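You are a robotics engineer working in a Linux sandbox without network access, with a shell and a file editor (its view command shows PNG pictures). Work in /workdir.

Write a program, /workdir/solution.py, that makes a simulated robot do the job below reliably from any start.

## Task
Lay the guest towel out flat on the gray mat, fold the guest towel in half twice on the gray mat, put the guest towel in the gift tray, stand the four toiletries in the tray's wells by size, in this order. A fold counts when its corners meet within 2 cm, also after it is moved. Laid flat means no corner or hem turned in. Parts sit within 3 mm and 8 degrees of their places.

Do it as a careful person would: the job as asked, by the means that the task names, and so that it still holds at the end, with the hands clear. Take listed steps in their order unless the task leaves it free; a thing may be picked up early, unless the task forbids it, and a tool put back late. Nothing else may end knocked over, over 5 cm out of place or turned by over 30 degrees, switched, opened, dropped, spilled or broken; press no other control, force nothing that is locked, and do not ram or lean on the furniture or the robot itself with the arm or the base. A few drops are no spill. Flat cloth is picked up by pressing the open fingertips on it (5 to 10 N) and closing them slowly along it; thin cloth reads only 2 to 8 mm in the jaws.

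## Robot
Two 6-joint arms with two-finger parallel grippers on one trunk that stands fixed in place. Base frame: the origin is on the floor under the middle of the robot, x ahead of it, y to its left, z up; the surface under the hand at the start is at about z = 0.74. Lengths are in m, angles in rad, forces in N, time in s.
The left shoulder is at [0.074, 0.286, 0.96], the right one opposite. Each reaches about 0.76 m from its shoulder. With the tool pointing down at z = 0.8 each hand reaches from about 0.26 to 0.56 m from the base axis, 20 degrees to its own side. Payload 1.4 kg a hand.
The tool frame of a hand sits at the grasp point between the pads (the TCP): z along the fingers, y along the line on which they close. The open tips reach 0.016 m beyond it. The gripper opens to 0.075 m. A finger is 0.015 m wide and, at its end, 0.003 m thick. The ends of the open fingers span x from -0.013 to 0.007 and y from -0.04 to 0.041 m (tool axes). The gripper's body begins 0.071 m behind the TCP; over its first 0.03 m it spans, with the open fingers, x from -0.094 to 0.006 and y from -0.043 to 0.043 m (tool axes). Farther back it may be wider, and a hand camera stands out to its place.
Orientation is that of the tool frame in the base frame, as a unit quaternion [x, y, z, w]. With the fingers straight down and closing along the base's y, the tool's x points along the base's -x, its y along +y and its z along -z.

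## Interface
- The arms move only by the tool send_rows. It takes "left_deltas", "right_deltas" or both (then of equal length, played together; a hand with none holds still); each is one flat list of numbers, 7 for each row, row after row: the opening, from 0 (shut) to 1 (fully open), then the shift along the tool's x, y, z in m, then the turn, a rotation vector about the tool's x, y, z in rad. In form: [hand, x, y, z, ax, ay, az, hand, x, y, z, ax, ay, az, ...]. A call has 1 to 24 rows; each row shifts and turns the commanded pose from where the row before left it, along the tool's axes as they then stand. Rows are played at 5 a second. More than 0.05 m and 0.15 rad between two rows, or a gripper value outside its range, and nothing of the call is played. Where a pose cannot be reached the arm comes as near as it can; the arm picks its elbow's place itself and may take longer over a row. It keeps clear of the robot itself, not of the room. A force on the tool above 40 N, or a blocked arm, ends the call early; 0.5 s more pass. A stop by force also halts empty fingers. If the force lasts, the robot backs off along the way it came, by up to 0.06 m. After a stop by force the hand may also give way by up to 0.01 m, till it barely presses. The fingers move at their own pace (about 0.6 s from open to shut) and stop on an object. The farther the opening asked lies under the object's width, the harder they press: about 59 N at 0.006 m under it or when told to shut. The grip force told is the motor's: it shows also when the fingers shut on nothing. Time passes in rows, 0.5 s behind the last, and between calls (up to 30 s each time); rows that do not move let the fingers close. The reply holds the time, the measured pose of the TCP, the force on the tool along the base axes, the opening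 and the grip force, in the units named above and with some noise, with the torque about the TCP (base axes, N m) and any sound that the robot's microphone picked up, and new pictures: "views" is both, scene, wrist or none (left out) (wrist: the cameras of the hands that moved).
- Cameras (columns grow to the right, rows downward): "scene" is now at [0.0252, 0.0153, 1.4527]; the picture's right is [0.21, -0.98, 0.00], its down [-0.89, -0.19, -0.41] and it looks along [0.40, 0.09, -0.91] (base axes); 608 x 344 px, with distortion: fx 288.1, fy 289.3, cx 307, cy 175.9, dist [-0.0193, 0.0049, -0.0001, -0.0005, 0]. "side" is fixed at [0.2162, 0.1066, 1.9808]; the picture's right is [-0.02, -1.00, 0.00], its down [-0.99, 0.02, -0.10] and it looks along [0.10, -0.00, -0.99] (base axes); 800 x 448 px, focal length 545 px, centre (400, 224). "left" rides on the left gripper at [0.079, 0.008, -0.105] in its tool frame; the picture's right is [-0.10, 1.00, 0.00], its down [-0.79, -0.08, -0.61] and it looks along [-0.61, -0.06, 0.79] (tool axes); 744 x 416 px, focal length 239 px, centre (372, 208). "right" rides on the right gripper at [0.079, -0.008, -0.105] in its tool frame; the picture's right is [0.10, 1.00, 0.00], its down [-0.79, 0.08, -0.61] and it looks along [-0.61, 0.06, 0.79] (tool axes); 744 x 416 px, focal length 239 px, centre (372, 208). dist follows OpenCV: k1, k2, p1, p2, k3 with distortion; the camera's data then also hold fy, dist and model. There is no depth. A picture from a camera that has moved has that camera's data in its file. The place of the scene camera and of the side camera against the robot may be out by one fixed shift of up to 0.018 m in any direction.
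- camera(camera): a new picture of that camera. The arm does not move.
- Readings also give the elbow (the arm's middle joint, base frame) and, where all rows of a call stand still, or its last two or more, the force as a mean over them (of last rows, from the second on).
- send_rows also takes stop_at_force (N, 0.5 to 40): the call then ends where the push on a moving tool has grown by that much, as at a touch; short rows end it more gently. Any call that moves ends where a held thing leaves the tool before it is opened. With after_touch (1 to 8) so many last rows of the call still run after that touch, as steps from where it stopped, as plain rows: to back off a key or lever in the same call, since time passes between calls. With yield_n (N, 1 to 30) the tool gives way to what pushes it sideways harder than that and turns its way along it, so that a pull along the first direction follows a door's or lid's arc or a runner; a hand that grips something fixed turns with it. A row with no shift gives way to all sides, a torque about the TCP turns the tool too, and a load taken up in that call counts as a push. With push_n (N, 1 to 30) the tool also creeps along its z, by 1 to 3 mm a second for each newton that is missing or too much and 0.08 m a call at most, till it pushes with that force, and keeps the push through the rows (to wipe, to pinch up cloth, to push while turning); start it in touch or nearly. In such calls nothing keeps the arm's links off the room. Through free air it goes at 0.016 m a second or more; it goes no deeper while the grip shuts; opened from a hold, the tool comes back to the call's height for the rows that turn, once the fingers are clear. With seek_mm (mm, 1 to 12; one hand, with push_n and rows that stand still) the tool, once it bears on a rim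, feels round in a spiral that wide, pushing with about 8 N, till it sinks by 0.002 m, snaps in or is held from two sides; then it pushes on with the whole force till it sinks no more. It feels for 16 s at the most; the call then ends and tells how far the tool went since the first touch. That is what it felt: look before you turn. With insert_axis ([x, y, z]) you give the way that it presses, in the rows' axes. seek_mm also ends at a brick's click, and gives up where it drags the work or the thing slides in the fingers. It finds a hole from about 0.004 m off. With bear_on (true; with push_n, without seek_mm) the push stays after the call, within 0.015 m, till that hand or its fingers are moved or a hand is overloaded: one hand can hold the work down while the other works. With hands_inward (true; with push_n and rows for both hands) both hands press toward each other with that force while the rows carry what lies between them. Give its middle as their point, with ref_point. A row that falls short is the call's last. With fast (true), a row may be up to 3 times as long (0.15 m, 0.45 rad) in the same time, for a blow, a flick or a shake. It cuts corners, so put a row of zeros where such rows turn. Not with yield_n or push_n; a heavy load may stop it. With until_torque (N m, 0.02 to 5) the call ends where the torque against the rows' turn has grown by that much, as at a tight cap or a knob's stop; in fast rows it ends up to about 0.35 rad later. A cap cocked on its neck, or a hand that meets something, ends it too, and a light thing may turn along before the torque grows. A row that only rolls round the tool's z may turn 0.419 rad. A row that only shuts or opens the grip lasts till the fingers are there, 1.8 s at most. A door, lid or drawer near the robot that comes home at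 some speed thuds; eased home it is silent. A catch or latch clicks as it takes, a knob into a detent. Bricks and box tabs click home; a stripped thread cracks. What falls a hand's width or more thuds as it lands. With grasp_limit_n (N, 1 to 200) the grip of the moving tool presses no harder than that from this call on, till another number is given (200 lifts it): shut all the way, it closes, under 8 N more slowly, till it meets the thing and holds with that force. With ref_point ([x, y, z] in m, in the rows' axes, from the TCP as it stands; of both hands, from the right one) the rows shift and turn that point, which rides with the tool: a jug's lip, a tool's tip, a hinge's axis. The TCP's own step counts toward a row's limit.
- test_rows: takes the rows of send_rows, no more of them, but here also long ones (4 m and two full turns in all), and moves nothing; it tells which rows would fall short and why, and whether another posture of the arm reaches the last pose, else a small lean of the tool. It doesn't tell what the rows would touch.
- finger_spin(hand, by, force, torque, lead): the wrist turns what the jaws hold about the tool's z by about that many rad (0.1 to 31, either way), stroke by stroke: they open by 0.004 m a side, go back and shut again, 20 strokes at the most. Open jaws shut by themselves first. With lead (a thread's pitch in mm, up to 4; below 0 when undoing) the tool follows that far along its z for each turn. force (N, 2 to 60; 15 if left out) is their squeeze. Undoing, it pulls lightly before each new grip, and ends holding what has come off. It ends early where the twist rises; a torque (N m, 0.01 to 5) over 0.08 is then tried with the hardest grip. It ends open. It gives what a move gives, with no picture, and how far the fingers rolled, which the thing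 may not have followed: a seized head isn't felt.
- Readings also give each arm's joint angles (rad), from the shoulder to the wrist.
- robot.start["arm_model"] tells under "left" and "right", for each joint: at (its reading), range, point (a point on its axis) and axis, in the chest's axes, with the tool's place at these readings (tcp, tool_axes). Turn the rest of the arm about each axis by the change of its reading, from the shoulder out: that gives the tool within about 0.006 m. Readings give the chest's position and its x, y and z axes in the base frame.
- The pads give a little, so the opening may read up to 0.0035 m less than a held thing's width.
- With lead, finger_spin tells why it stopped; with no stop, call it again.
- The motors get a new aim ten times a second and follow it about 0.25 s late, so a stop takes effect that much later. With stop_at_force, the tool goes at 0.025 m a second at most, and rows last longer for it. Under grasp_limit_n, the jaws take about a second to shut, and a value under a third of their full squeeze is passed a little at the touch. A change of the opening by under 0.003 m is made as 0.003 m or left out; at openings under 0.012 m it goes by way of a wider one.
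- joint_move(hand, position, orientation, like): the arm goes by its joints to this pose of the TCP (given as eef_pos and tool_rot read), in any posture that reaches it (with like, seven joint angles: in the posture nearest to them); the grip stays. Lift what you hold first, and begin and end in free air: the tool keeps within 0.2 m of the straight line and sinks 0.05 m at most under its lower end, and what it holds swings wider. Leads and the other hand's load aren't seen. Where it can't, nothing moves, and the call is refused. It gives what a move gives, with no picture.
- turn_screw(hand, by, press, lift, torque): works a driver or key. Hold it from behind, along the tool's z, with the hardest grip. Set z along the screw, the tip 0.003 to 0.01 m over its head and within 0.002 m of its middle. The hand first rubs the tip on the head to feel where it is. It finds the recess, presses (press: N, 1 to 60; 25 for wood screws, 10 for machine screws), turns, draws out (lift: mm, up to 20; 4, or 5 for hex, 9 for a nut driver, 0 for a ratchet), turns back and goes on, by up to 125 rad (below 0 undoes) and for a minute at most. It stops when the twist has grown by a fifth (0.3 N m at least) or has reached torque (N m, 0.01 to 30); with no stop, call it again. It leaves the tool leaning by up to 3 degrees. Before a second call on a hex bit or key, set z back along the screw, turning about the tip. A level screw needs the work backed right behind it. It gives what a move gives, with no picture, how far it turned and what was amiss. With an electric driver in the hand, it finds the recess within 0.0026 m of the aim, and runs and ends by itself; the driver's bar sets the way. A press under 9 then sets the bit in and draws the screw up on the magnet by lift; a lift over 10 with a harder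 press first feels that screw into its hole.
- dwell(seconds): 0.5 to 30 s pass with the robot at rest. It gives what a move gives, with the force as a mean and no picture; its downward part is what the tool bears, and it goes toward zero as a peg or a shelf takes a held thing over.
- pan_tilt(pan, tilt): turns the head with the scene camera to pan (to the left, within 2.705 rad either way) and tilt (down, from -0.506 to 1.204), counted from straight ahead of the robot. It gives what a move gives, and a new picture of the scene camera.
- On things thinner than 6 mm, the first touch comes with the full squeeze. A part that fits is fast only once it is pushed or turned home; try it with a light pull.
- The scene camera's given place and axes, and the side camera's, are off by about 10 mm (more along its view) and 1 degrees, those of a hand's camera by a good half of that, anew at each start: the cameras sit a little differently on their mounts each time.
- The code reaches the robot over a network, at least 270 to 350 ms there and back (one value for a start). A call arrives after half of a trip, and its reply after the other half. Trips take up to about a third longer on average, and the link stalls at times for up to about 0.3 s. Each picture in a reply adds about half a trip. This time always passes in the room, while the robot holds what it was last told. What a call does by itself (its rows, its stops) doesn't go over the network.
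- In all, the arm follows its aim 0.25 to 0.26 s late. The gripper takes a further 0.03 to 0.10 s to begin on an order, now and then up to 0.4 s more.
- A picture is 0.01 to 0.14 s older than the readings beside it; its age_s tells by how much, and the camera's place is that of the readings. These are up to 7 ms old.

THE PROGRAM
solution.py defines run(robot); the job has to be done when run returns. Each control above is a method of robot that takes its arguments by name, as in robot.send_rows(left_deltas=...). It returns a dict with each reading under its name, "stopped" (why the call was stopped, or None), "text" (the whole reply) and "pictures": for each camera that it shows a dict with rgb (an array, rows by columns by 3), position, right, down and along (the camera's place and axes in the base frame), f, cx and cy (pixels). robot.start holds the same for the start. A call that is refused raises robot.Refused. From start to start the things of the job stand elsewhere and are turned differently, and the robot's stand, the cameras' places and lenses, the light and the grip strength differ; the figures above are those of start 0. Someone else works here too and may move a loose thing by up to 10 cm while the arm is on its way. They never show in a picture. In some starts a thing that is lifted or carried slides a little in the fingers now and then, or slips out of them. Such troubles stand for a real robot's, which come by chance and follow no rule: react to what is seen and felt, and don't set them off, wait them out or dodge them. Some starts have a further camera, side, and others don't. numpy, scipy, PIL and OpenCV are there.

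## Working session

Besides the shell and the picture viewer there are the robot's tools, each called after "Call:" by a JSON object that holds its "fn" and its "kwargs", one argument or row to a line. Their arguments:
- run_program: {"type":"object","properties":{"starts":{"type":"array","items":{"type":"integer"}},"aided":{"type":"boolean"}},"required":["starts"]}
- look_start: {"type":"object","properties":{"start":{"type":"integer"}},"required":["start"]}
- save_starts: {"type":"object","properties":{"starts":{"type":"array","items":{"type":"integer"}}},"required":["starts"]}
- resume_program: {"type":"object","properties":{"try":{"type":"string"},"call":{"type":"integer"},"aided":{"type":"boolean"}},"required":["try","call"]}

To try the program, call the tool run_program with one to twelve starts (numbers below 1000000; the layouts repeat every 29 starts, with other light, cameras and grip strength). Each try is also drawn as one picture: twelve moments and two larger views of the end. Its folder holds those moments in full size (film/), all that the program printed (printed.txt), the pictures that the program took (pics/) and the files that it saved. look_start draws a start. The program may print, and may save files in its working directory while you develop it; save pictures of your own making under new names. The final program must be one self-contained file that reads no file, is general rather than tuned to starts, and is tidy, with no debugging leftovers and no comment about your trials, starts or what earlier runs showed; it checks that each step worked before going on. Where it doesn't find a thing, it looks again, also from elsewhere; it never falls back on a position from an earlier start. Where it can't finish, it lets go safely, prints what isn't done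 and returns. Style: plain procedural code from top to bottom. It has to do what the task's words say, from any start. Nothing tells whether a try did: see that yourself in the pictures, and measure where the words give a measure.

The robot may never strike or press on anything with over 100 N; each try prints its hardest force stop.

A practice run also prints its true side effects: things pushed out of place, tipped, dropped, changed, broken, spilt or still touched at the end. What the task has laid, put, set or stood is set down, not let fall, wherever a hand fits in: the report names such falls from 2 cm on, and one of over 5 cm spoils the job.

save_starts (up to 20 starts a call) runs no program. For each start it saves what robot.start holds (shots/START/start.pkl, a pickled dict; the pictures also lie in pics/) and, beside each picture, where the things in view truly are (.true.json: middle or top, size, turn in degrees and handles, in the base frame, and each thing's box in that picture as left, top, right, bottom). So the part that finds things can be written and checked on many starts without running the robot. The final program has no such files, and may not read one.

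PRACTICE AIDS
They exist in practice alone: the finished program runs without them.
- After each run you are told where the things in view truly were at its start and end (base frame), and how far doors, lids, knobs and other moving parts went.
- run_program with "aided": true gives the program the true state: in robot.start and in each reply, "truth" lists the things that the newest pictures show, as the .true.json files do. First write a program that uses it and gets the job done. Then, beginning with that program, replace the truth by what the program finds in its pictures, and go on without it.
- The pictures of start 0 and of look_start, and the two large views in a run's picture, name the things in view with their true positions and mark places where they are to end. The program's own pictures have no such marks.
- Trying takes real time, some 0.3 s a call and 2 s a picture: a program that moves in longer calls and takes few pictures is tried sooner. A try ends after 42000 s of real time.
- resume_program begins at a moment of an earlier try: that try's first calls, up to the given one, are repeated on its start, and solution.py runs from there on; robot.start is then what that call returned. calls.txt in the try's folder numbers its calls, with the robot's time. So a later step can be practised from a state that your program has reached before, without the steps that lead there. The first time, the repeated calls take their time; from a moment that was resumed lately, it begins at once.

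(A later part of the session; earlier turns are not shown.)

```bash
cd /workdir && cat src/i_fold.py
```

```text
# ---------------------------------------------------------------- folding

POISE, FOUR_LAYERS = 0.028, 0.0125
STRIP_HALF, PACKET_HALF = np.array([0.185, 0.062]), np.array([0.101, 0.07])


def turned_over(grip, corner, outward, inset, flap):
    """The grip as it lays its edge, turned over, on a corner that lies below; so much cloth unrolls from the fingers."""
    end = landing(corner - outward * inset, -grip["inward"], -grip["side"], flap, grip["layers"], MAT_TOP + LAYER * grip["layers"])
    return {**end, "corner": corner, "outward": outward, "tilt": grip["tilt"], "jaw": grip["jaw"] + 0.015}


def follow_edge(hand, end):
    """Shift an edge's place with the hem below it, as the slanted hand's camera has just seen that."""
    corner = edge_near(seen(hand), end["corner"], -end["inward"], end["outward"], MAT_TOP + 0.003)
    log("edge", end["corner"], corner, fingertip(hand))
    tw("hover")
    if corner is not None:
        end.update(spot=end["spot"] + corner - end["corner"], corner=corner)


def follow_corner(hand, end, limit):
    """Shift an edge's place with the corner below it, as the hand's camera has just seen that."""
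    level = end["floor"] + 0.5 * (end["floor"] - MAT_TOP) - 0.002
    corner = corner_near(seen(hand), end["corner"], -end["inward"], end["outward"], level)
    log("far", hand, end["corner"], corner, (fingertip(hand)[:2] - (end["corner"] if corner is None else corner)) @ end["inward"], fingertip(hand)[2] - MAT_TOP)
    if corner is not None and length(corner - end["corner"]) < limit:
        end.update(spot=end["spot"] + corner - end["corner"], corner=corner)


def follow_hem(ends, hands, limit, gap):
    """Let these hands follow their corners, and keep the two places a gap apart, so that the held hem isn't stretched."""
    for hand in hands:
        follow_corner(hand, ends[hand], limit)
    apart = ends["left"]["spot"] - ends["right"]["spot"]
    log("gap", length(apart) - gap)
    for hand, end in ends.items():
        end["spot"] = end["spot"] - SIDE[hand] * unit(apart) * (length(apart) - gap) / 2
    tw("hover")


def lay_on(ends, gap):
    """Line the held hem up with the corners below while the layers still slide on each other, then set it straight down."""
    follow_hem(ends, HANDS, 0.05, gap)
    for hand, end in ends.items():
        fit_turn(hand, end)
    for stop in ((0.034, 0.042, 0.3), (0.006, 0.058, 0.1)):
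        if not carry({h: [hover(end, *stop)] * 3 for h, end in ends.items()}, 0.015, "wrist"):
            return False
        follow_hem(ends, HANDS, 0.018, gap)
    move({h: [clamp_step(end, 0.0, UP * POISE, 3)] for h, end in ends.items()})
    for k in range(3):
        goals = {h: clamp_step(end, 0.0, UP * POISE)[:2] for h, end in ends.items()}
        off = {h: goal for h, goal in goals.items() if not k or length(goal[0] - measured(h)[0]) > 0.003}
        if not off or not correct(off, "wrist"):
            break
        follow_hem(ends, off, 0.018, gap)
    set_down(ends, POISE, 0.035)
    return True


def first_fold(rim):
    """Lift the near hem, which draws the far one within reach, and lay it on that."""
    near_left, near_right, _, _ = corners_of(rim)
    along = unit(near_left - near_right)
    ahead, grips, ends = -left_of(along), {}, {}

    def track_of(grip):
        return [hover(grip, *stop) for stop in ((0.0, 0.03, 0.3), (-0.02, 0.15, 0.2), (0.0, 0.11, 0.0), (0.04, 0.075, -0.3))]
    for hand, corner in (("right", near_right), ("left", near_left)):
        grips[hand] = clamp(corner - SIDE[hand] * along * INSET, ahead, -1, play=0.15)
        steady_tilt(hand, grips[hand], track_of)
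    if not take(grips, rim):
        return False
    gap = length(fingertip("left") - fingertip("right")) - 0.006
    if not carry({h: track_of(grip) + track_of(grip)[-1:] for h, grip in grips.items()}, 0.025, "wrist"):
        return False
    for hand, grip in grips.items():
        outward, flap = SIDE[hand] * along, 0.0275 - SIDE[hand] * 0.0025 + 0.009 * ramp(grip_width(hand), 0.0025, 0.0029)
        ends[hand] = turned_over(grip, grip["spot"] + ahead * 0.135 + outward * INSET, outward, INSET + SIDE[hand] * 0.003, flap)
    return lay_on(ends, gap)


def slant_for(hand, end, height, slope, most, jaw):
    """The largest cant with which a hand can set an edge down and slip out from under it, and what it then lacks in reach or room."""
    cants = np.arange(most, 0.25, -0.05)
    tip, (yaw, _, tilt) = hover(end, 0.0, height, 0.0)
    axes = grip_axes(np.column_stack([np.full(len(cants), yaw), end["side"] * cants, np.full(len(cants), tilt)]))
    lack = sum(shortfall(hand, tip + at(-end["inward"], slope) * out, axes, jaw) for out in np.linspace(0, way_out(end, slope), 5))
    return cants[lack.argmin()], lack.min()


def second_fold(rim):
    """Lay the strip's left end on its right one. The fingers roll over with it, so that its two layers stay together."""
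    near_moves, _, stays, moves = corners_of(rim)
    along = unit(stays - moves)
    grip = clamp(moves + unit(near_moves - moves) * 0.027, along, -1, 0.05, 2, play=0.15)
    radius, high = (length(stays - moves) - 0.09) / 2, LONG / 2 - 0.045

    def track_of(grip):
        arc = ((0.7, 0.4), (1.1, 0.2), (1.5, 0.0), (1.85, -0.2), (2.15, -0.35))
        return [hover(grip, 0.012, 0.035, 0.5)] + [hover(grip, radius * (1 - np.cos(a)), high * np.sin(a), cant) for a, cant in arc]
    steady_tilt("left", grip, track_of)
    track = track_of(grip)
    if not take({"left": grip}, rim, 5.5) or not carry({"left": track + track[-1:]}, 0.025, "wrist"):
        return False
    end = turned_over(grip, stays, left_of(along), 0.04, 0.049)
    follow_corner("left", end, 0.08)
    end["turn"] = grip["turn"] * [1, 1, 0]
    cant = slant_for("left", end, 0.016, 0.15, 0.95, 0.028)[0]
    if not carry({"left": [hover(end, 0.025, 0.075, 0.45)] * 2}, 0.015, "wrist"):
        return False
    follow_corner("left", end, 0.03)
    if not carry({"left": [hover(end, 0.004, 0.045, cant)] * 2}, 0.015, "wrist"):
        return False
    follow_edge("left", end)
    cant = slant_for("left", end, 0.016, 0.15, cant, 0.028)[0]
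    move({"left": [air_step("left", *hover(end, 0.0, 0.027, cant), rows=3)]})
    for k in range(3):
        goal = air_step("left", *hover(end, 0.0, 0.027, cant))[:2]
        if k and length(goal[0] - measured("left")[0]) < 0.003 or not correct({"left": goal}, "wrist"):
            break
        follow_edge("left", end)
    tw("held2")
    slip_out("left", end, 0.011, 0.15, 0.012)
    return True


# ---------------------------------------------------------------- carrying the folded towel

def packet_grip(make, pose, half, side, floor):
    """A grip on the folded towel's open end; its frame's x runs to that end, and the corners lie to the left."""
    grip = make(from_frame(half - [0, 0.035], pose), -ray(pose[2]), side, 0.06 if make is clamp else 0.047, 4, play=0.1, floor=floor)
    if floor > MAT_TOP:
        grip["jaw"] = grip["depth"] + 0.008
    return {**grip, "pose": pose, "hang": 2 * half[0] - 0.07, "cant": 0.75}


def laying_packet(end):
    """The track that brushes the hanging packet down, and slants the fingers so that they can slip out."""
    hang, cant = end["hang"], end["cant"]
    return laying(end, hang, 0.01)[:2] + [hover(end, hang - 0.07, hang - 0.05, 0.7 * cant), hover(end, 0.0, 0.03, cant)]


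def strain(hand, grip):
    """What a grip on all layers costs a hand: it holds them best upright, within easy reach, and closing across its arm."""
    out = grip["spot"] - arm_base(hand)
    askew = abs(wrap(grip["yaw"] - heading(out)))
    return fit_turn(hand, grip) + 3 * abs(grip["turn"][1]) + 3 * max(length(out) - 0.42, 0) + 0.1 * askew + 1.2 * max(askew - 0.6, 0)


def landing_strain(hand, end):
    """Choose the hand's tilt and cant for laying the packet down and the slope at which it leaves; tells what they cost."""
    options = []
    for tilt in (0.0, 0.12, -0.12, 0.25, -0.25):
        for slope in (0.45, 0.75, 1.1):
            cant, lack = slant_for(hand, {**end, "turn": (end["yaw"], tilt, 0.0)}, 0.02, slope, end["cant"], 0.036)
            options.append((4 * abs(tilt) + 6 * max(0.72 - cant, 0) + 0.6 * (slope - 0.45) + 10 * (lack > 0) + lack, tilt, cant, slope))
    cost, tilt, cant, slope = min(options)
    end.update(turn=np.array([end["yaw"], tilt, 0.0]), cant=cant, slope=slope)
    if cost < 12:
        cost += max(eased(hand, tip, wish, 0.008)[1] for tip, wish in laying_packet(end))
    return cost + 2 * max(length(end["spot"] - arm_base(hand)) - 0.42, 0)


def landings(half, goals, floor):
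    """For each hand and each side of its jaws, the cheapest way to lay the packet down at one of the goals."""
    found = []
    for hand in HANDS:
        for side in (1, -1):
            ends = [packet_grip(landing, goal, half, side, floor) for goal in goals]
            costs = [landing_strain(hand, end) for end in ends]
            found.append((min(costs) + 0.8 * (side < 0), hand, ends[np.argmin(costs)]))
    log("landings", [(round(float(c), 2), h, e["side"], round(float(e["cant"]), 2), round(float(e["pose"][2]), 2)) for c, h, e in found])
    return sorted(found, key=lambda option: option[0])


def plan_carry(pose, half, options):
    """The cheapest way from a pose to one of the landings: its cost, the hand, and the two grips."""
    plans = []
    for cost, hand, end in options:
        grip = packet_grip(clamp, pose, half, end["side"], ground(pose[:2]))
        plans.append((cost + strain(hand, grip), hand, grip, end))
    return min(plans, key=lambda plan: plan[0])


def tray_poses(half):
    """The two ways in which the folded towel can lie in the tray's compartment, with the spare length at its open end.

    They allow for the way it hangs aslant from a grip near its corners."""
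    middle = from_frame(COMPARTMENT, state["tray"])
    lead = np.array([0.004 - np.clip(0.107 - half[0], 0, 0.015), -0.011])
    return [np.append(from_frame(lead, np.append(middle, lie)), lie + 0.17) for lie in state["tray"][2] + np.array([0.5, -0.5]) * np.pi]


def handy_pose(pose, half, options):
    """A pose on the mat, near this one, from which the folded towel goes best to one of the landings, and what that costs."""
    found = [(np.inf, pose)]
    for turned in -np.array([0.5, 0.65, 0.8, 1.0, 1.15, 1.35, 1.5]) * np.pi:
        goals = [np.append(spot, state["place"][2] + turned) for spot in from_frame(plan_grid(0.03, (0.08, -0.16), (0.21, 0.15)).reshape(-1, 2), state["place"])]
        edges = np.array([from_frame(box_points([*-half, 0], [*half, 0], (5, 5, 1))[:, :2], goal) for goal in goals])
        free = (room_around(edges).min(1) > 0.035) & (box_distance(in_frame(edges, state["mat"]), MAT).max(1) < -0.01)
        for cost, hand, end in options[:2]:
            grips = [packet_grip(clamp, goal, half, end["side"], MAT_TOP) for goal in np.array(goals)[free]]
            prices = [3 * max(abs(length(grip["spot"] - arm_base(hand)) - 0.355) - 0.045, 0) + 3 * max(0.3 - grip["spot"][0], 0)
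                      + length(grip["pose"][:2] - pose[:2]) + 0.1 * abs(wrap(grip["pose"][2] - pose[2])) for grip in grips]
            found += [(cost + prices[k] + strain(hand, grips[k]), grips[k]["pose"]) for k in np.argsort(prices)[:12:3]]
    log("handy", min(found, key=lambda option: option[0]))
    return min(found, key=lambda option: option[0])[::-1]


def follow_tray(end):
    """Shift a landing in the tray with the tray, if the head's picture shows that it has been moved."""
    before, tray = state["tray"], tray_near(without_load(look("scene")))
    log("tray now", None if tray is None else tray - before)
    if tray is not None and 0.015 < length(tray[:2] - before[:2]) < 0.13 and abs(wrap(tray[2] - before[2])) < 0.5:
        note_tray(tray)
        turned = wrap(tray[2] - before[2])
        end.update(spot=from_frame(in_frame(end["spot"], before), tray), inward=ray(heading(end["inward"]) + turned), turn=end["turn"] + [turned, 0, 0])


def carry_packet(hand, grip, end):
    """Hang the folded towel up by its gripped end, and lay it down as the end grip tells; returns whether it got there.

    It isn't taken to the tray when a layer has left the jaws."""
    tw("nipped")
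    hang, (top, wish) = end["hang"], laying_packet(end)[0]
    passed = np.linspace(grip["spot"] + grip["inward"] * 0.8 * hang, top[:2], 20)
    under = [solid[3] for solid in state["solids"].values() if box_distance(in_frame(passed, solid[0]), solid[1]).min() < 0.13]
    high = max(max(under + [MAT_TOP]) + hang + 0.04, top[2])
    stops = (0.005, 0.04, 0.6), (0.25 * hang, 0.7 * hang, 0.4), (0.7 * hang, hang + 0.02, 0.2), (0.8 * hang, high - grip["floor"], 0.0)
    if not carry({hand: [hover(grip, *stop) for stop in stops]}, 0.03):
        return False
    log("hanging", grip_width(hand))
    if end["floor"] > MAT_TOP and not holding(hand, FOUR_LAYERS):
        return False
    first, places = aimed_angles(hand), sweep(hand, aimed_tip(hand), at(top, high), 4)
    if not carry({hand: [(place, first + (unwound(hand, top, wish) - first) * k / 4) for k, place in enumerate(places)]}, 0.04):
        return False
    if end["floor"] > MAT_TOP:
        follow_tray(end)
    track = laying_packet(end)
    if not carry({hand: track[:1] * 4}, 0.03, DEV_BOTH):
        return False
    tw("over4")
    if not carry({hand: track}, 0.022):
        return False
    settle({hand: air_step(hand, *track[-1])[:2]}, 0.004, 1)
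    state["whole"], state["open"] = holding(hand, FOUR_LAYERS), heading(-end["inward"])
    slip_out(hand, end, 0.013, end["slope"], 0.02)
    return True
```

```bash
cd /workdir && cat src/j_things.py && diff tmp/src_037/i_fold.py src/i_fold.py
```

```text
# ---------------------------------------------------------------- seeing the toiletries

# the body's radius and length; the cap's radius and lower end; the whole height; how deep the fingertips reach down;
# how high the foot's rounded edge shows
TOILETRIES = {"pot": (0.0253, 0.035, 0.0255, 0.035, 0.046, 0.022, 0.001),
              "tube": (0.0185, 0.049, 0.0175, 0.0515, 0.058, 0.028, 0.0),
              "vial": (0.0142, 0.043, 0.0108, 0.0525, 0.07, 0.04, 0.002),
              "balm": (0.0108, 0.044, 0.011, 0.045, 0.065, 0.03, 0.001)}


def own_colour(view, name):
    """How much each pixel looks like this toiletry's telling colour: gold, teal, dark red or pink."""
    red, yellow = view["red"], view["yellow"]
    if name == "pot":
        return ramp(yellow - red, 0.2, 0.42)
    if name == "tube":
        return ramp(-red, 0.06, 0.18)
    reddish = ramp(red - yellow, 0.18, 0.42) * ramp(red + 0.5 * yellow, 0.08, 0.24)
    return reddish * ramp(red, 0.75, 0.55) if name == "balm" else reddish


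def upright(axis):
    """Axes whose z is this axis."""
    return Rotation.align_vectors([axis], [UP])[0].as_matrix()


def thing_outline(name, eye):
    """Points and tangents of the edges that a toiletry shows to an eye, all in its own frame."""
    radius, shoulder, cap, neck, height, _, heel = TOILETRIES[name]
    parts, points, tangents = ((radius, heel, shoulder), (cap, neck, height)), [], []
    for r, z in ((radius, heel), (cap, neck), (cap, height)):
        out = ray(np.arange(0, 2 * np.pi, 0.002 / r))
        points.append(at(out * r, z))
        tangents.append(at(left_of(out), 0.0))
    for r, low, high in parts:
        heights = np.arange(low + 0.001, high, 0.002)
        for side in ray(heading(eye) + np.array([1, -1]) * np.arccos(min(r / length(eye[:2]), 1))):
            points.append(at(np.tile(side * r, (len(heights), 1)), heights))
            tangents.append(np.tile(UP, (len(heights), 1)))
    points, tangents = np.vstack(points), np.vstack(tangents)
    sight = points[:, None] + unit(eye - points)[:, None] * np.arange(1, 40)[:, None] * 0.0015
    hidden = sum((length(sight[..., :2]) < r - 0.0003) & (sight[..., 2] > low) & (sight[..., 2] < high) for r, low, high in parts)
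    return points[~hidden.any(1)], tangents[~hidden.any(1)]


def grain(layers, faint):
    """The edges in layers of a picture as two maps: the cosine and the sine of twice their direction."""
    dx, dy = (np.dstack([cv2.Sobel(layer, cv2.CV_32F, *order) / 8 for layer in layers]) for order in ((1, 0), (0, 1)))
    strength = length(np.dstack([dx, dy])) + 1e-6
    ridge = (strength / cv2.dilate(strength, np.ones((5, 5), np.uint8))) ** 2
    return np.dstack([(dy ** 2 - dx ** 2).sum(2), -2 * (dx * dy).sum(2)]) * (ridge / strength / np.hypot(strength, faint))[..., None]


def fit_thing(view, name, foot, axes, spread):
    """A toiletry's foot and axes as a picture tells, and how well its outline then lies on edges.

    The spread is that of its middle along its own axes, and of its tilts about the first two."""
    edges = grain([view["light"], 2 * view["red"], 2 * view["yellow"]], 0.04)
    edges += 0.6 * grain([cv2.GaussianBlur(own_colour(view, name), (0, 0), 0.8)], 0.15)
    half, chance = UP * TOILETRIES[name][4] / 2, np.random.default_rng(0)
    mean, shape = np.zeros(5), np.diag(spread) * 1.3
    for count, blur in zip([5000, 2000] + [400] * 8, np.geomspace(2.0, 0.6, 10)):
        tried = mean + chance.normal(size=(count, 5)) @ shape.T * (np.arange(count) > 0)[:, None]
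        turned = axes @ Rotation.from_rotvec(tried[:, 2:] @ np.eye(3, k=-1)).as_matrix()
        feet = foot + (tried[:, :3] + half) @ axes.T - turned @ half
        points, tangents = thing_outline(name, (view["p"] - feet[0]) @ turned[0])
        pixels = project(view, feet[:, None] + points @ turned.transpose(0, 2, 1))
        run = project(view, feet[0] + (points + tangents * 1e-3) @ turned[0].T) - pixels[0]
        twice = ray(2 * np.arctan2(run[:, 1], run[:, 0])) * length(run)[:, None] / length(run).sum()
        soft = cv2.GaussianBlur(edges, (0, 0), blur) * np.hypot(blur, 1)
        agrees = sum(sample(soft[..., k], pixels) @ twice[:, k] for k in range(2))
        best = tried[np.argsort(0.012 * ((tried / spread) ** 2).sum(1) - agrees)[:30]]
        mean, shape = best[:5].mean(0), np.linalg.cholesky(1.3 * np.cov(best.T) + 0.05 * shape @ shape.T)
    return feet[0], turned[0], agrees[0]


def ground(xy):
    """The height of what a toiletry would rest on at this place."""
    return max([MAT_TOP] + [top for name, (pose, half, _, top) in state["solids"].items()
                            if name not in TOILETRIES and box_distance(in_frame(xy, pose), half) < 0])


def thing_pixels(view, name, foot, axes):
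    """The pixels that show a toiletry's body, and those that show its cap."""
    radius, _, top_radius, neck, height = TOILETRIES[name][:5]
    ring = ray(np.arange(16) * np.pi / 8)
    body, cap = (covered(view, foot + np.vstack([at(ring * r, a), at(ring * r, b)]) @ axes.T)
                 for r, a, b in ((radius, 0.0, neck), (top_radius, neck, height)))
    return (body & ~cap, cap) if (view["p"] - foot) @ axes[:, 2] > neck else (body, cap & ~body)


def find_thing(view, name, middle, size):
    """The foot and axes of a toiletry that stands or lies around a place, or None."""
    radius, height = TOILETRIES[name][::4]
    own = (own_colour(view, name) * ~view["hidden"]).astype(np.float32)
    grid = plan_grid(0.004, middle - size, middle + size)
    blobs = ndimage.gaussian_filter(sample(own, project(view, at(grid, RIM))), 2)
    peaks = (blobs == ndimage.maximum_filter(blobs, 11)) & (blobs > 0.05)
    best = 0.4, None
    for spot in grid[peaks][np.argsort(-blobs[peaks])[:3]]:
        pixel = project(view, at(spot, RIM))
        reach = int(0.06 * view["f"][0] / max((at(spot, RIM) - view["p"]) @ view["R"][:, 2], 0.08))

        def patch(image, times):
            return cv2.getRectSubPix(image.astype(np.float32), (2 * times * reach + 1,) * 2, tuple(np.round(pixel)))
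        layers = [patch(image, 2) for image in (own, own, view["light"])]
        for axis in (UP, *at(ray(np.arange(24) * np.pi / 12), 0.0)):
            axes, level = upright(axis), ground(spot) + (height / 2 if axis[2] else radius)
            centre = on_level(view, np.round(pixel), level)
            body, cap = (patch(part, 1) > 0.5 for part in thing_pixels(view, name, centre - axis * height / 2, axes))
            coloured = {"pot": cap, "balm": body | cap}.get(name, body)
            contrast = (share(cap) - share(body)) * min(cap.sum(), body.sum(), 1)
            inside, around, shade = (cv2.filter2D(layer, -1, weights.astype(np.float32))[reach:-reach, reach:-reach]
                                     for layer, weights in zip(layers, (coloured, grown(body | cap, reach // 3), contrast)))
            fits = inside / (0.3 * coloured.sum() + 0.7 * around + 1)
            score = fits * (1 + 0.4 * np.clip(shade, -1, 1)) * (1 + 0.15 * axis[2])
            if score.max() > best[0]:
                shift = np.array(np.unravel_index(score.argmax(), score.shape))[::-1] - reach
                best = score.max(), (on_level(view, np.round(pixel) + shift, level) - axis * height / 2, axes)
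    state['score']=best[0]
    return best[1]


def note_thing(name, foot, axes):
    """Keep a toiletry's pose, and the room that it takes."""
    radius, height = TOILETRIES[name][::4]
    axis = axes[:, 2]
    middle, flat = foot + axis * height / 2, length(axis[:2])
    state["things"][name] = foot, axes
    state["solids"][name] = (np.append(middle[:2], heading(axis)), np.array([height / 2 * flat, 0.0]), radius,
                             middle[2] + height / 2 * abs(axis[2]) + radius * flat)


def without_things(view, names):
    """The picture with these toiletries blanked out."""
    parts = [part for name in names for part in thing_pixels(view, name, *state["things"][name])]
    return {**view, "hidden": view["hidden"] | grown(np.any(parts, 0), 2)} if parts else view
5c5
< POISE, MEET, FOUR_LAYERS = 0.028, 0.0185, 0.0125
---
> POISE, FOUR_LAYERS = 0.028, 0.0125
81c81
<         outward, flap = SIDE[hand] * along, 0.029 + 0.009 * ramp(grip_width(hand), 0.0025, 0.0029)
---
>         outward, flap = SIDE[hand] * along, 0.0275 - SIDE[hand] * 0.0025 + 0.009 * ramp(grip_width(hand), 0.0025, 0.0029)
109c109
<     end = turned_over(grip, stays, left_of(along), 0.036, 0.049)
---
>     end = turned_over(grip, stays, left_of(along), 0.04, 0.049)
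135c135
<     grip = make(from_frame(half - [0, 0.035], pose), -ray(pose[2]), side, 0.06, 4, play=0.1, floor=floor)
---
>     grip = make(from_frame(half - [0, 0.035], pose), -ray(pose[2]), side, 0.06 if make is clamp else 0.047, 4, play=0.1, floor=floor)
138c138
<     return {**grip, "pose": pose, "hang": 2 * half[0] - grip["depth"] - 0.01, "cant": 0.75}
---
>     return {**grip, "pose": pose, "hang": 2 * half[0] - 0.07, "cant": 0.75}
148c148
<     """What a grip on all layers costs a hand: it holds them best upright, within easy reach."""
---
>     """What a grip on all layers costs a hand: it holds them best upright, within easy reach, and closing across its arm."""
150c150,151
<     return fit_turn(hand, grip) + 3 * abs(grip["turn"][1]) + 3 * max(length(out) - 0.42, 0) + 0.1 * abs(wrap(grip["yaw"] - heading(out)))
---
>     askew = abs(wrap(grip["yaw"] - heading(out)))
>     return fit_turn(hand, grip) + 3 * abs(grip["turn"][1]) + 3 * max(length(out) - 0.42, 0) + 0.1 * askew + 1.2 * max(askew - 0.6, 0)
194c195
<     return [np.append(from_frame(lead, np.append(middle, lie)), lie + 0.05) for lie in state["tray"][2] + np.array([0.5, -0.5]) * np.pi]
---
>     return [np.append(from_frame(lead, np.append(middle, lie)), lie + 0.17) for lie in state["tray"][2] + np.array([0.5, -0.5]) * np.pi]
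200c201
<     for turned in -np.array([0.5, 0.65, 0.8, 1.0, 1.15]) * np.pi:
---
>     for turned in -np.array([0.5, 0.65, 0.8, 1.0, 1.15, 1.35, 1.5]) * np.pi:
```

```bash
cd /workdir && cat src/k_wells.py
```

```text
# ---------------------------------------------------------------- standing the toiletries in their wells

SPINS = np.arange(24) * np.pi / 12
GRIP_FORCE = 40.0
NUDGES = np.array([[0, 0], [1, 0], [-1, 0], [0, 1], [0, -1]]) * 0.002


def note_tray(pose):
    state["tray"] = pose
    state["solids"].update(tray_solids(pose))
    if "towel" in state["solids"]:
        state["solids"]["towel"] = np.append(from_frame(COMPARTMENT, pose), pose[2]), np.array([0.06, 0.09]), 0.0, 0.795


def well(name, tray=None):
    return at(from_frame([WELL_LINE, WELLS[name][0]], state["tray"] if tray is None else tray), FLOOR)


def without_load(view):
    """The picture with the towel and the toiletries blanked out."""
    return without_things({**view, "hidden": view["hidden"] | grown(cloth(view) > 0.5, 2)}, state["things"])


def other_views():
    """Pictures of the table from the head and then from the hands, each taken only when it is asked for."""
    park(HANDS)
    yield look("scene")
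    for pan in (-0.3, 0.8):
        view = seen("scene", state["robot"].pan_tilt(pan=pan, tilt=1.1))
        state["robot"].pan_tilt(pan=0.3, tilt=1.1)
        yield view
    for hand, x, y in (("right", 0.36, -0.28), ("right", 0.33, -0.05), ("left", 0.33, 0.1), ("left", 0.36, 0.45)):
        travel({hand: ([x, y, 0.97], (bearing(hand, [x, y]), 0.0, 0.3))}, JAW, "wrist")
        view = seen(hand)
        park([hand])
        yield view


def shows(view, name, foot, axes, share=0.25):
    """Whether a picture has such a share of a toiletry's colour where it would be at this pose."""
    body, cap = thing_pixels(view, name, foot, axes)
    return own_colour(view, name)[grown(body | cap, 2)].sum() > share * (cap if name == "pot" else body).sum() > 1


def take_stock(stood):
    """Note anew where the tray and the toiletries are; returns those of the stood ones that are still in their wells.

    A stood one is sought elsewhere only when no picture shows it there."""
    known, tray = {}, None
    for view in other_views():
        if tray is None:
            tray = tray_near(without_load(view))
            if tray is not None and (length(tray - state["tray"]) > 0.03 or length(tray[:2] - state["tray"][:2]) > 0.008):
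                note_tray(tray)
        for name in [name for name in ("pot", "tube", "balm", "vial") if name not in known]:
            pose = (well(name), np.eye(3)) if name in stood else state["things"].get(name)
            if pose is None or not shows(view, name, *pose, 0.08 if name in stood else 0.25):
                pose = None if name in stood else find_thing(without_things(view, known), name, state["mat"][:2], 0.7)
            if pose is not None:
                known[name] = pose
                note_thing(name, *pose)
        if tray is not None and len(known) == len(TOILETRIES):
            break
    state["things"] = known
    log("stock", tray, [(name, off_truth(name, *pose)) for name, pose in known.items()])
    return stood if stood <= set(known) else take_stock(stood & set(known))


def tray_near(view):
    """The tray's pose in a picture: near where it was last seen, else anywhere; None if it doesn't show."""
    pose, counts = fit_tray(view, state["tray"], (6, 4, 3, 2))
    return pose if counts[1] > max(0.5 * counts[0], 40) else find_tray(view)


def grasp_pose(name, foot, axes, spin, lean):
    """The fingertips' middle and the hand's axes for a grasp across a toiletry's upper part."""
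    R = axes @ grip_axes(np.stack(np.broadcast_arrays(spin, 0.0, lean), -1))
    return foot + axes[:, 2] * (TOILETRIES[name][4] - TOILETRIES[name][5] + 0.006) + R[..., 2] * 0.006, R


def best_spin(hand, name, foot, axes, lean, spare):
    """The turn about a toiletry's axis that leaves arm, hand and camera the most room, and a cost that is above 10 if none does."""
    tips, R = grasp_pose(name, foot, axes, SPINS, lean)
    places = tips - R[..., 2] * TIP
    points = hand_points(hand, min(2 * TOILETRIES[name][0] + spare, JAW))
    margin = np.minimum(*(reach_margin(hand, places + UP * z, R) for z in (-0.005, 0.06)))
    room = clearance(places[:, None] + points @ R.transpose(0, 2, 1), [name]).min(1)
    low = foot + UP * 0.013 + unit(at(R[..., 0], 0.0)) * TOILETRIES[name][0]
    sight = low + np.linspace(0.1, 0.6, 8)[:, None, None] * (places + R @ [0.079, 0.0, -0.105] - low)
    cost = ramp(-margin, -0.4, 0) + 1.5 * ramp(-room, -0.012, 0) + 0.8 * ramp(-clearance(sight, [name]).min(0), -0.01, 0)
    cost += 0.1 * np.abs(joint_angles(hand, places, R)[0][:, 5]) + 10 * (margin < 0.08) + 10 * (room < -0.002)
    return SPINS[cost.argmin()], cost.min() + ramp(length(foot[:2] - arm_base(hand)), 0.4, 0.7)


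def plan_move(name):
    """The hand and its lean that serve best to take a toiletry to its well, or to a bare place if it lies, and that place."""
    foot, axes = state["things"][name]
    lying = axes[2, 2] < 0.5
    plans = []
    for hand in HANDS:
        for lean in (-0.9, -0.8, 0.8, 0.9, 1.0, 1.1) if lying else np.arange(-8, 10) * 0.1:
            cost = best_spin(hand, name, foot, axes, lean, 0.018)[1] + abs(lean - 0.1) + 3 * (lying and lean < 0)
            plans += [(cost + best_spin(hand, name, goal, np.eye(3), lean, 0.012)[1] + 2 * length(goal - foot), hand, lean, goal)
                      for goal in (free_spots(name) if lying else [well(name)])]
    plan = min(plans, key=lambda plan: plan[0])
    log("plan", name, plan)
    return plan[1:]


def free_spots(name):
    """Bare, level places near a toiletry, where it can be stood."""
    spots = plan_grid(0.02, (0.24, -0.25), (0.45, 0.45)).reshape(-1, 2)
    level = box_distance(in_frame(spots, state["mat"]), MAT) < -0.03
    for other, (pose, half, rounding, _) in state["solids"].items():
        beside = box_distance(in_frame(spots, pose), half) - rounding
        level &= np.abs(beside) > 0.03 if other == "board" else (beside > 0.045) | (other == name)
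    nearest = np.argsort(length(spots[level] - state["things"][name][0][:2]))
    return [at(spot, ground(spot)) for spot in spots[level][nearest[:40:4]]]


def close_look(hand, name):
    """Find a toiletry anew in the hand's newest picture; returns whether it is there."""
    view = seen(hand)
    others = {"vial", "balm"} & set(state["things"]) - {name}
    found = find_thing(without_things(view, others), name, state["things"][name][0][:2], 0.13)
    guesses = [pose for pose in (found, state["things"][name]) if pose is not None and shows(view, name, *pose)]
    if not guesses:
        return False
    foot, axes, agrees = max((fit_thing(view, name, *pose, np.array([0.005] * 3 + [0.12 if pose[1][2, 2] < 0.5 else 0.01] * 2))
                              for pose in guesses), key=lambda fit: fit[2])
    if agrees < 0.55:
        leaning = fit_thing(view, name, *guesses[0], np.array([0.007] * 3 + [0.22] * 2))
        foot, axes, agrees = leaning if leaning[2] > agrees + 0.2 else (foot, axes, agrees)
    if axes[2, 2] < 0.5 and name == "balm":
        ends = foot + np.array([np.linspace(0.004, 0.016, 9), np.linspace(0.049, 0.061, 9)])[..., None] * axes[:, 2]
        pinkness = np.median(sample(view["red"] - view["yellow"], project(view, ends)), 1)
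        if pinkness[0] > pinkness[1]:
            foot, axes = foot + axes[:, 2] * TOILETRIES[name][4], axes * [-1, 1, -1]
        log("pink", pinkness, axes[:, 2])
    log("close", name, round(state["score"], 2), len(guesses), round(agrees, 2), off_truth(name, foot, axes))
    if agrees > 0.4:
        note_thing(name, foot, axes)
    return agrees > 0.4


def approach(name):
    """Bring an open hand over a toiletry by sight; returns the hand, where it is to go and the pose for the grasp, or None."""
    plan = None
    for _ in range(6):
        before, height = state["things"][name], 0.012 if plan else 0.045
        hand, lean, goal = plan = plan or plan_move(name)
        tip, R = grasp_pose(name, *before, best_spin(hand, name, *before, lean, 0.018)[0], lean)
        park([other for other in HANDS if other != hand])
        there = travel({hand: (tip + UP * (TOILETRIES[name][5] + height), grip_angles(R))}, JAW, "wrist")
        if not there or not close_look(hand, name):
            return None
        foot, axes = state["things"][name]
        moved = length(foot - before[0]) + 0.03 * length(axes[:, 2] - before[1][:, 2])
        if moved > 0.03 or best_spin(hand, name, foot, axes, lean, 0.018)[1] > 10:
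            plan = None
        elif height < 0.02 and moved < 0.014:
            return hand, goal, tip_step(*grasp_pose(name, foot, axes, heading(-(axes.T @ R)[:, 0]), lean))[:2]
    return None


def pick(hand, name, p, R):
    """Grasp a toiletry at a pose; returns its foot and axes in the tool frame, or None."""
    width, over = 2 * TOILETRIES[name][0], measured(hand)[0][2] - p[2]
    correct({hand: (p + UP * over, R)})
    if not move({hand: [step(jaw=min(width + 0.018, JAW)), step(state["aim"][hand][0] - UP * over, rows=5), step(rows=2)]}):
        return None
    settle({hand: (p, R)}, 0.003, 1)
    move({hand: [step(jaw=0.0), step(rows=2)]}, grasp_limit_n=GRIP_FORCE, views="wrist")
    log("gripped", grip_width(hand), state["reply"][hand + "_finger_force"], measured(hand)[0] - p)
    (p, R), (foot, axes) = measured(hand), state["things"][name]
    pitch = np.arctan2(*(R.T @ axes)[::2, 2])
    return (R.T @ (foot - p) * [1, 0, 1], turn([0, pitch, 0]), 0.0) if abs(grip_width(hand) - width) < 0.007 else None


def in_hand(hand, name, held):
    """The held toiletry's foot and axes in the tool frame and their agreement with the hand's newest picture, or None."""
    view = seen(hand)
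    p, R = view["tool"]
    fit = fit_thing(view, name, p + R @ held[0], R @ held[1], np.array([0.003, 0.001, 0.003, 0.01, 0.02]))
    if fit[2] < max(0.8 * held[2], 0.4):
        slid = max((fit_thing(view, name, p + R @ held[0] - UP * drop, R @ held[1], np.array([0.008, 0.001, 0.008, 0.02, 0.2]))
                    for drop in (0.0, 0.022)), key=lambda fit: fit[2])
        log("slid", fit[2], slid[2])
        fit = slid if slid[2] > fit[2] + 0.12 else fit
    foot, axes, agrees = fit
    log("held", name, R.T @ (foot - p), R.T @ axes[:, 2], round(agrees, 2), off_truth(name, foot, axes))
    state["things"][name] = foot, axes
    return (R.T @ (foot - p), R.T @ axes, agrees) if agrees > 0.35 and grip_width(hand) > TOILETRIES[name][0] else None


def standing_pose(hand, held, foot):
    """The tool's pose, near its present one, that stands what it holds upright with its foot at a place."""
    R = measured(hand)[1]
    R = upright(R @ held[1][:, 2]).T @ R
    return foot - R @ held[0], R


def held_lean(held):
    return np.arctan2(-held[1][0, 2], -held[1][2, 2])


def bring(hand, name, held, goal):
    """Lift a held toiletry and carry it, with room under it to slide a little in the fingers, until it hangs over a place."""
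    lean = held_lean(held)
    R = grip_axes([best_spin(hand, name, goal, np.eye(3), lean, 0.012)[0], 0.0, lean])
    tip = goal + UP * 0.055 + R @ (UP * TIP - held[0])
    ring = held[0] + at(ray(SPINS[::2]) * TOILETRIES[name][0], 0.0) @ held[1].T
    points = np.vstack([ring, ring - held[1][:, 2] * 0.036, hand_points(hand, 2 * TOILETRIES[name][0])])
    start, first, last = aimed_tip(hand) + UP * 0.03, aimed_angles(hand), unwound(hand, tip, grip_angles(R))
    count = 4 + int(max(length(tip - start) / 0.025, length(last - first) / 0.15))
    places, angles = sweep(hand, start, tip, count), np.linspace(first, last, count + 1)
    lifts = np.arange(16) * 0.008
    needed = []
    for place, wish in zip(places, angles):
        p, R = air_step(hand, place, wish)[:2]
        around = p + points @ R.T + np.array([[0, 0, 0], [1, 1, 0], [1, -1, 0], [-1, 1, 0], [-1, -1, 0]])[:, None] * 0.004
        free = clearance(around + lifts[:, None, None, None] * UP, [name]).min((1, 2)) > 0.006
        needed.append(lifts[free.argmax() if free.any() else -1])
    places[:, 2] += ndimage.maximum_filter1d(needed, 5)
    log("bring", places[:, 2].max(), count)
    path = [tip_step(start, state["aim"][hand][1], rows=2)] + [air_step(hand, place, wish) for place, wish in zip(places, angles)]
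    return move({hand: path + [air_step(hand, tip, last, rows=2), step(rows=3)]}, 0.04, "wrist")


def well_in_view(hand, name):
    """Where the hand's newest picture shows the bottom of a toiletry's well, or None."""
    view = without_load(seen(hand))

    def sight(x):
        return nudged(view, np.array([x[4], x[5], 0, 0, 0, -x[3]])), tray_edges(x[:3], view["p"])
    for guess in (lambda: state["tray"], lambda: find_tray(view)):
        pose = guess()
        if pose is not None:
            x, counts = fit_outlines([(sight, range(6))], np.append(pose, [0, 0, 0]), [0.015, 0.015, 0.05, 0.005, 0.012, 0.012], (16, 11, 8, 5, 3, 2))
            log("tray", x - np.append(state["tray"], [0, 0, 0]), counts)
            if counts[0, 1] > max(0.6 * counts[0, 0], 30):
                note_tray(x[:3])
                fitted = sight(x)[0]
                return view["p"] + view["R"] @ fitted["R"].T @ (well(name) - fitted["p"])
    return None


def set_upright(hand, name, held, spot=None):
    """Carry the held toiletry to its well, or to a bare spot, line it up by sight and press it down; returns whether it is down."""
    misses, pushes = 0, 0
    if not bring(hand, name, held, well(name) if spot is None else spot):
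        return False
    for _ in range(20):
        held = in_hand(hand, name, held)
        bottom = held and (well_in_view(hand, name) if spot is None else spot)
        if bottom is None or pushes == len(NUDGES):
            return False
        p, R = measured(hand)
        foot, tilt = p + R @ held[0], np.arccos(min((R @ held[1])[2, 2], 1))
        off = foot - bottom - at(from_frame(NUDGES[pushes], np.array([0, 0, heading(R[:, 0])])), STRIP_TOP - FLOOR + 0.006)
        slack = (0.001 if spot is None else 0.004) + 0.0004 * misses
        log("well", off, round(tilt, 2), truth_in_well(name))
        misses += 1
        if length(off[:2]) > 0.025 or tilt > 0.25:
            bring(hand, name, held, bottom)
        elif length(off[:2]) > slack or abs(off[2]) > slack + 0.003 or tilt > 0.035 + 0.004 * misses:
            correct({hand: standing_pose(hand, held, foot - off)}, "wrist", 1.0 if misses < 4 else 0.6)
        else:
            move({hand: [step(rows=12)]}, push_n=6.0, insert_axis=(-state["aim"][hand][1][2]).tolist(), views=DEV_VIEWS)
            p, R = measured(hand)
            log("sunk", p + R @ held[0] - bottom, state["reply"][hand + "_ft_force"], truth_in_well(name))
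            if spot is not None or (p + R @ held[0] - bottom)[2] < 0.005:
                return True
            p = state["aim"][hand][0]
            move({hand: [step(p + UP * 0.022, rows=2), step(p + UP * 0.012, rows=2), step(rows=3)]}, views="wrist")
            misses, pushes = 0, pushes + 1
    return False


def release(hand, name):
    """Open the hand a little, and draw it up."""
    p, jaw = state["aim"][hand][0], min(2 * TOILETRIES[name][0] + 0.014, JAW)
    path = [step(jaw=jaw, rows=3), step(rows=2), step(p + UP * 0.02, rows=2), step(p + UP * 0.06), step(jaw=JAW, rows=3)]
    move({hand: path}, grasp_limit_n=200, views="wrist")


def in_well(hand, name):
    """Whether the hand's newest picture shows a toiletry upright and down in its well."""
    bottom = well_in_view(hand, name)
    if bottom is None:
        return False
    foot, _, agrees = fit_thing(seen(hand), name, bottom + UP * 0.003, np.eye(3), np.array([0.003, 0.003, 0.006, 0.01, 0.01]))
    log("in well", name, foot - bottom, agrees, truth_in_well(name))
    least = 0.3 if shows(seen(hand), name, foot, np.eye(3)) else 0.45
    if agrees < least or length(foot[:2] - bottom[:2]) > 0.006 or foot[2] - bottom[2] > 0.008:
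        return False
    note_thing(name, well(name), np.eye(3))
    return True


def stand_in_well(name):
    """One go at taking a toiletry to its well, or at standing it up if it lies; returns whether it is in its well."""
    plan = approach(name)
    if plan is None:
        return False
    hand, goal, grasp = plan
    if length(state["things"][name][0][:2] - well(name)[:2]) < 0.02 and in_well(hand, name):
        return True
    spot = goal if state["things"][name][1][2, 2] < 0.5 else None
    held = pick(hand, name, *grasp)
    held = held and in_hand(hand, name, held)
    down = held and set_upright(hand, name, held, spot)
    if not down and grip_width(hand) > TOILETRIES[name][0]:
        held = held and in_hand(hand, name, held)
        if held:
            spot = min(free_spots(name), key=lambda spot: best_spin(hand, name, spot, np.eye(3), held_lean(held), 0.012)[1])
        if not held or not set_upright(hand, name, held, spot):
            move({hand: [step(rows=24)]}, push_n=3.0, insert_axis=(-state["aim"][hand][1][2]).tolist())
    release(hand, name)
    if down and spot is None and in_well(hand, name):
        return True
    close_look(hand, name)
    return False


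def stand_toiletries():
    """Stand each toiletry in its well, the widest first; returns the names of those that aren't there in the end."""
    goes, stood = dict.fromkeys(TOILETRIES, 0), set()
    while True:
        stood = take_stock(stood)
        to_do = [name for name in TOILETRIES if name in state["things"] and name not in stood and goes[name] < 6]
        if not to_do:
            return [name for name in TOILETRIES if name not in stood]
        for name in to_do:
            if dev_late(): return to_do
            goes[name] += 1
            if not stand_in_well(name):
                log("AGAIN", name)
                break
            log("DONE", name)
            stood.add(name)
```

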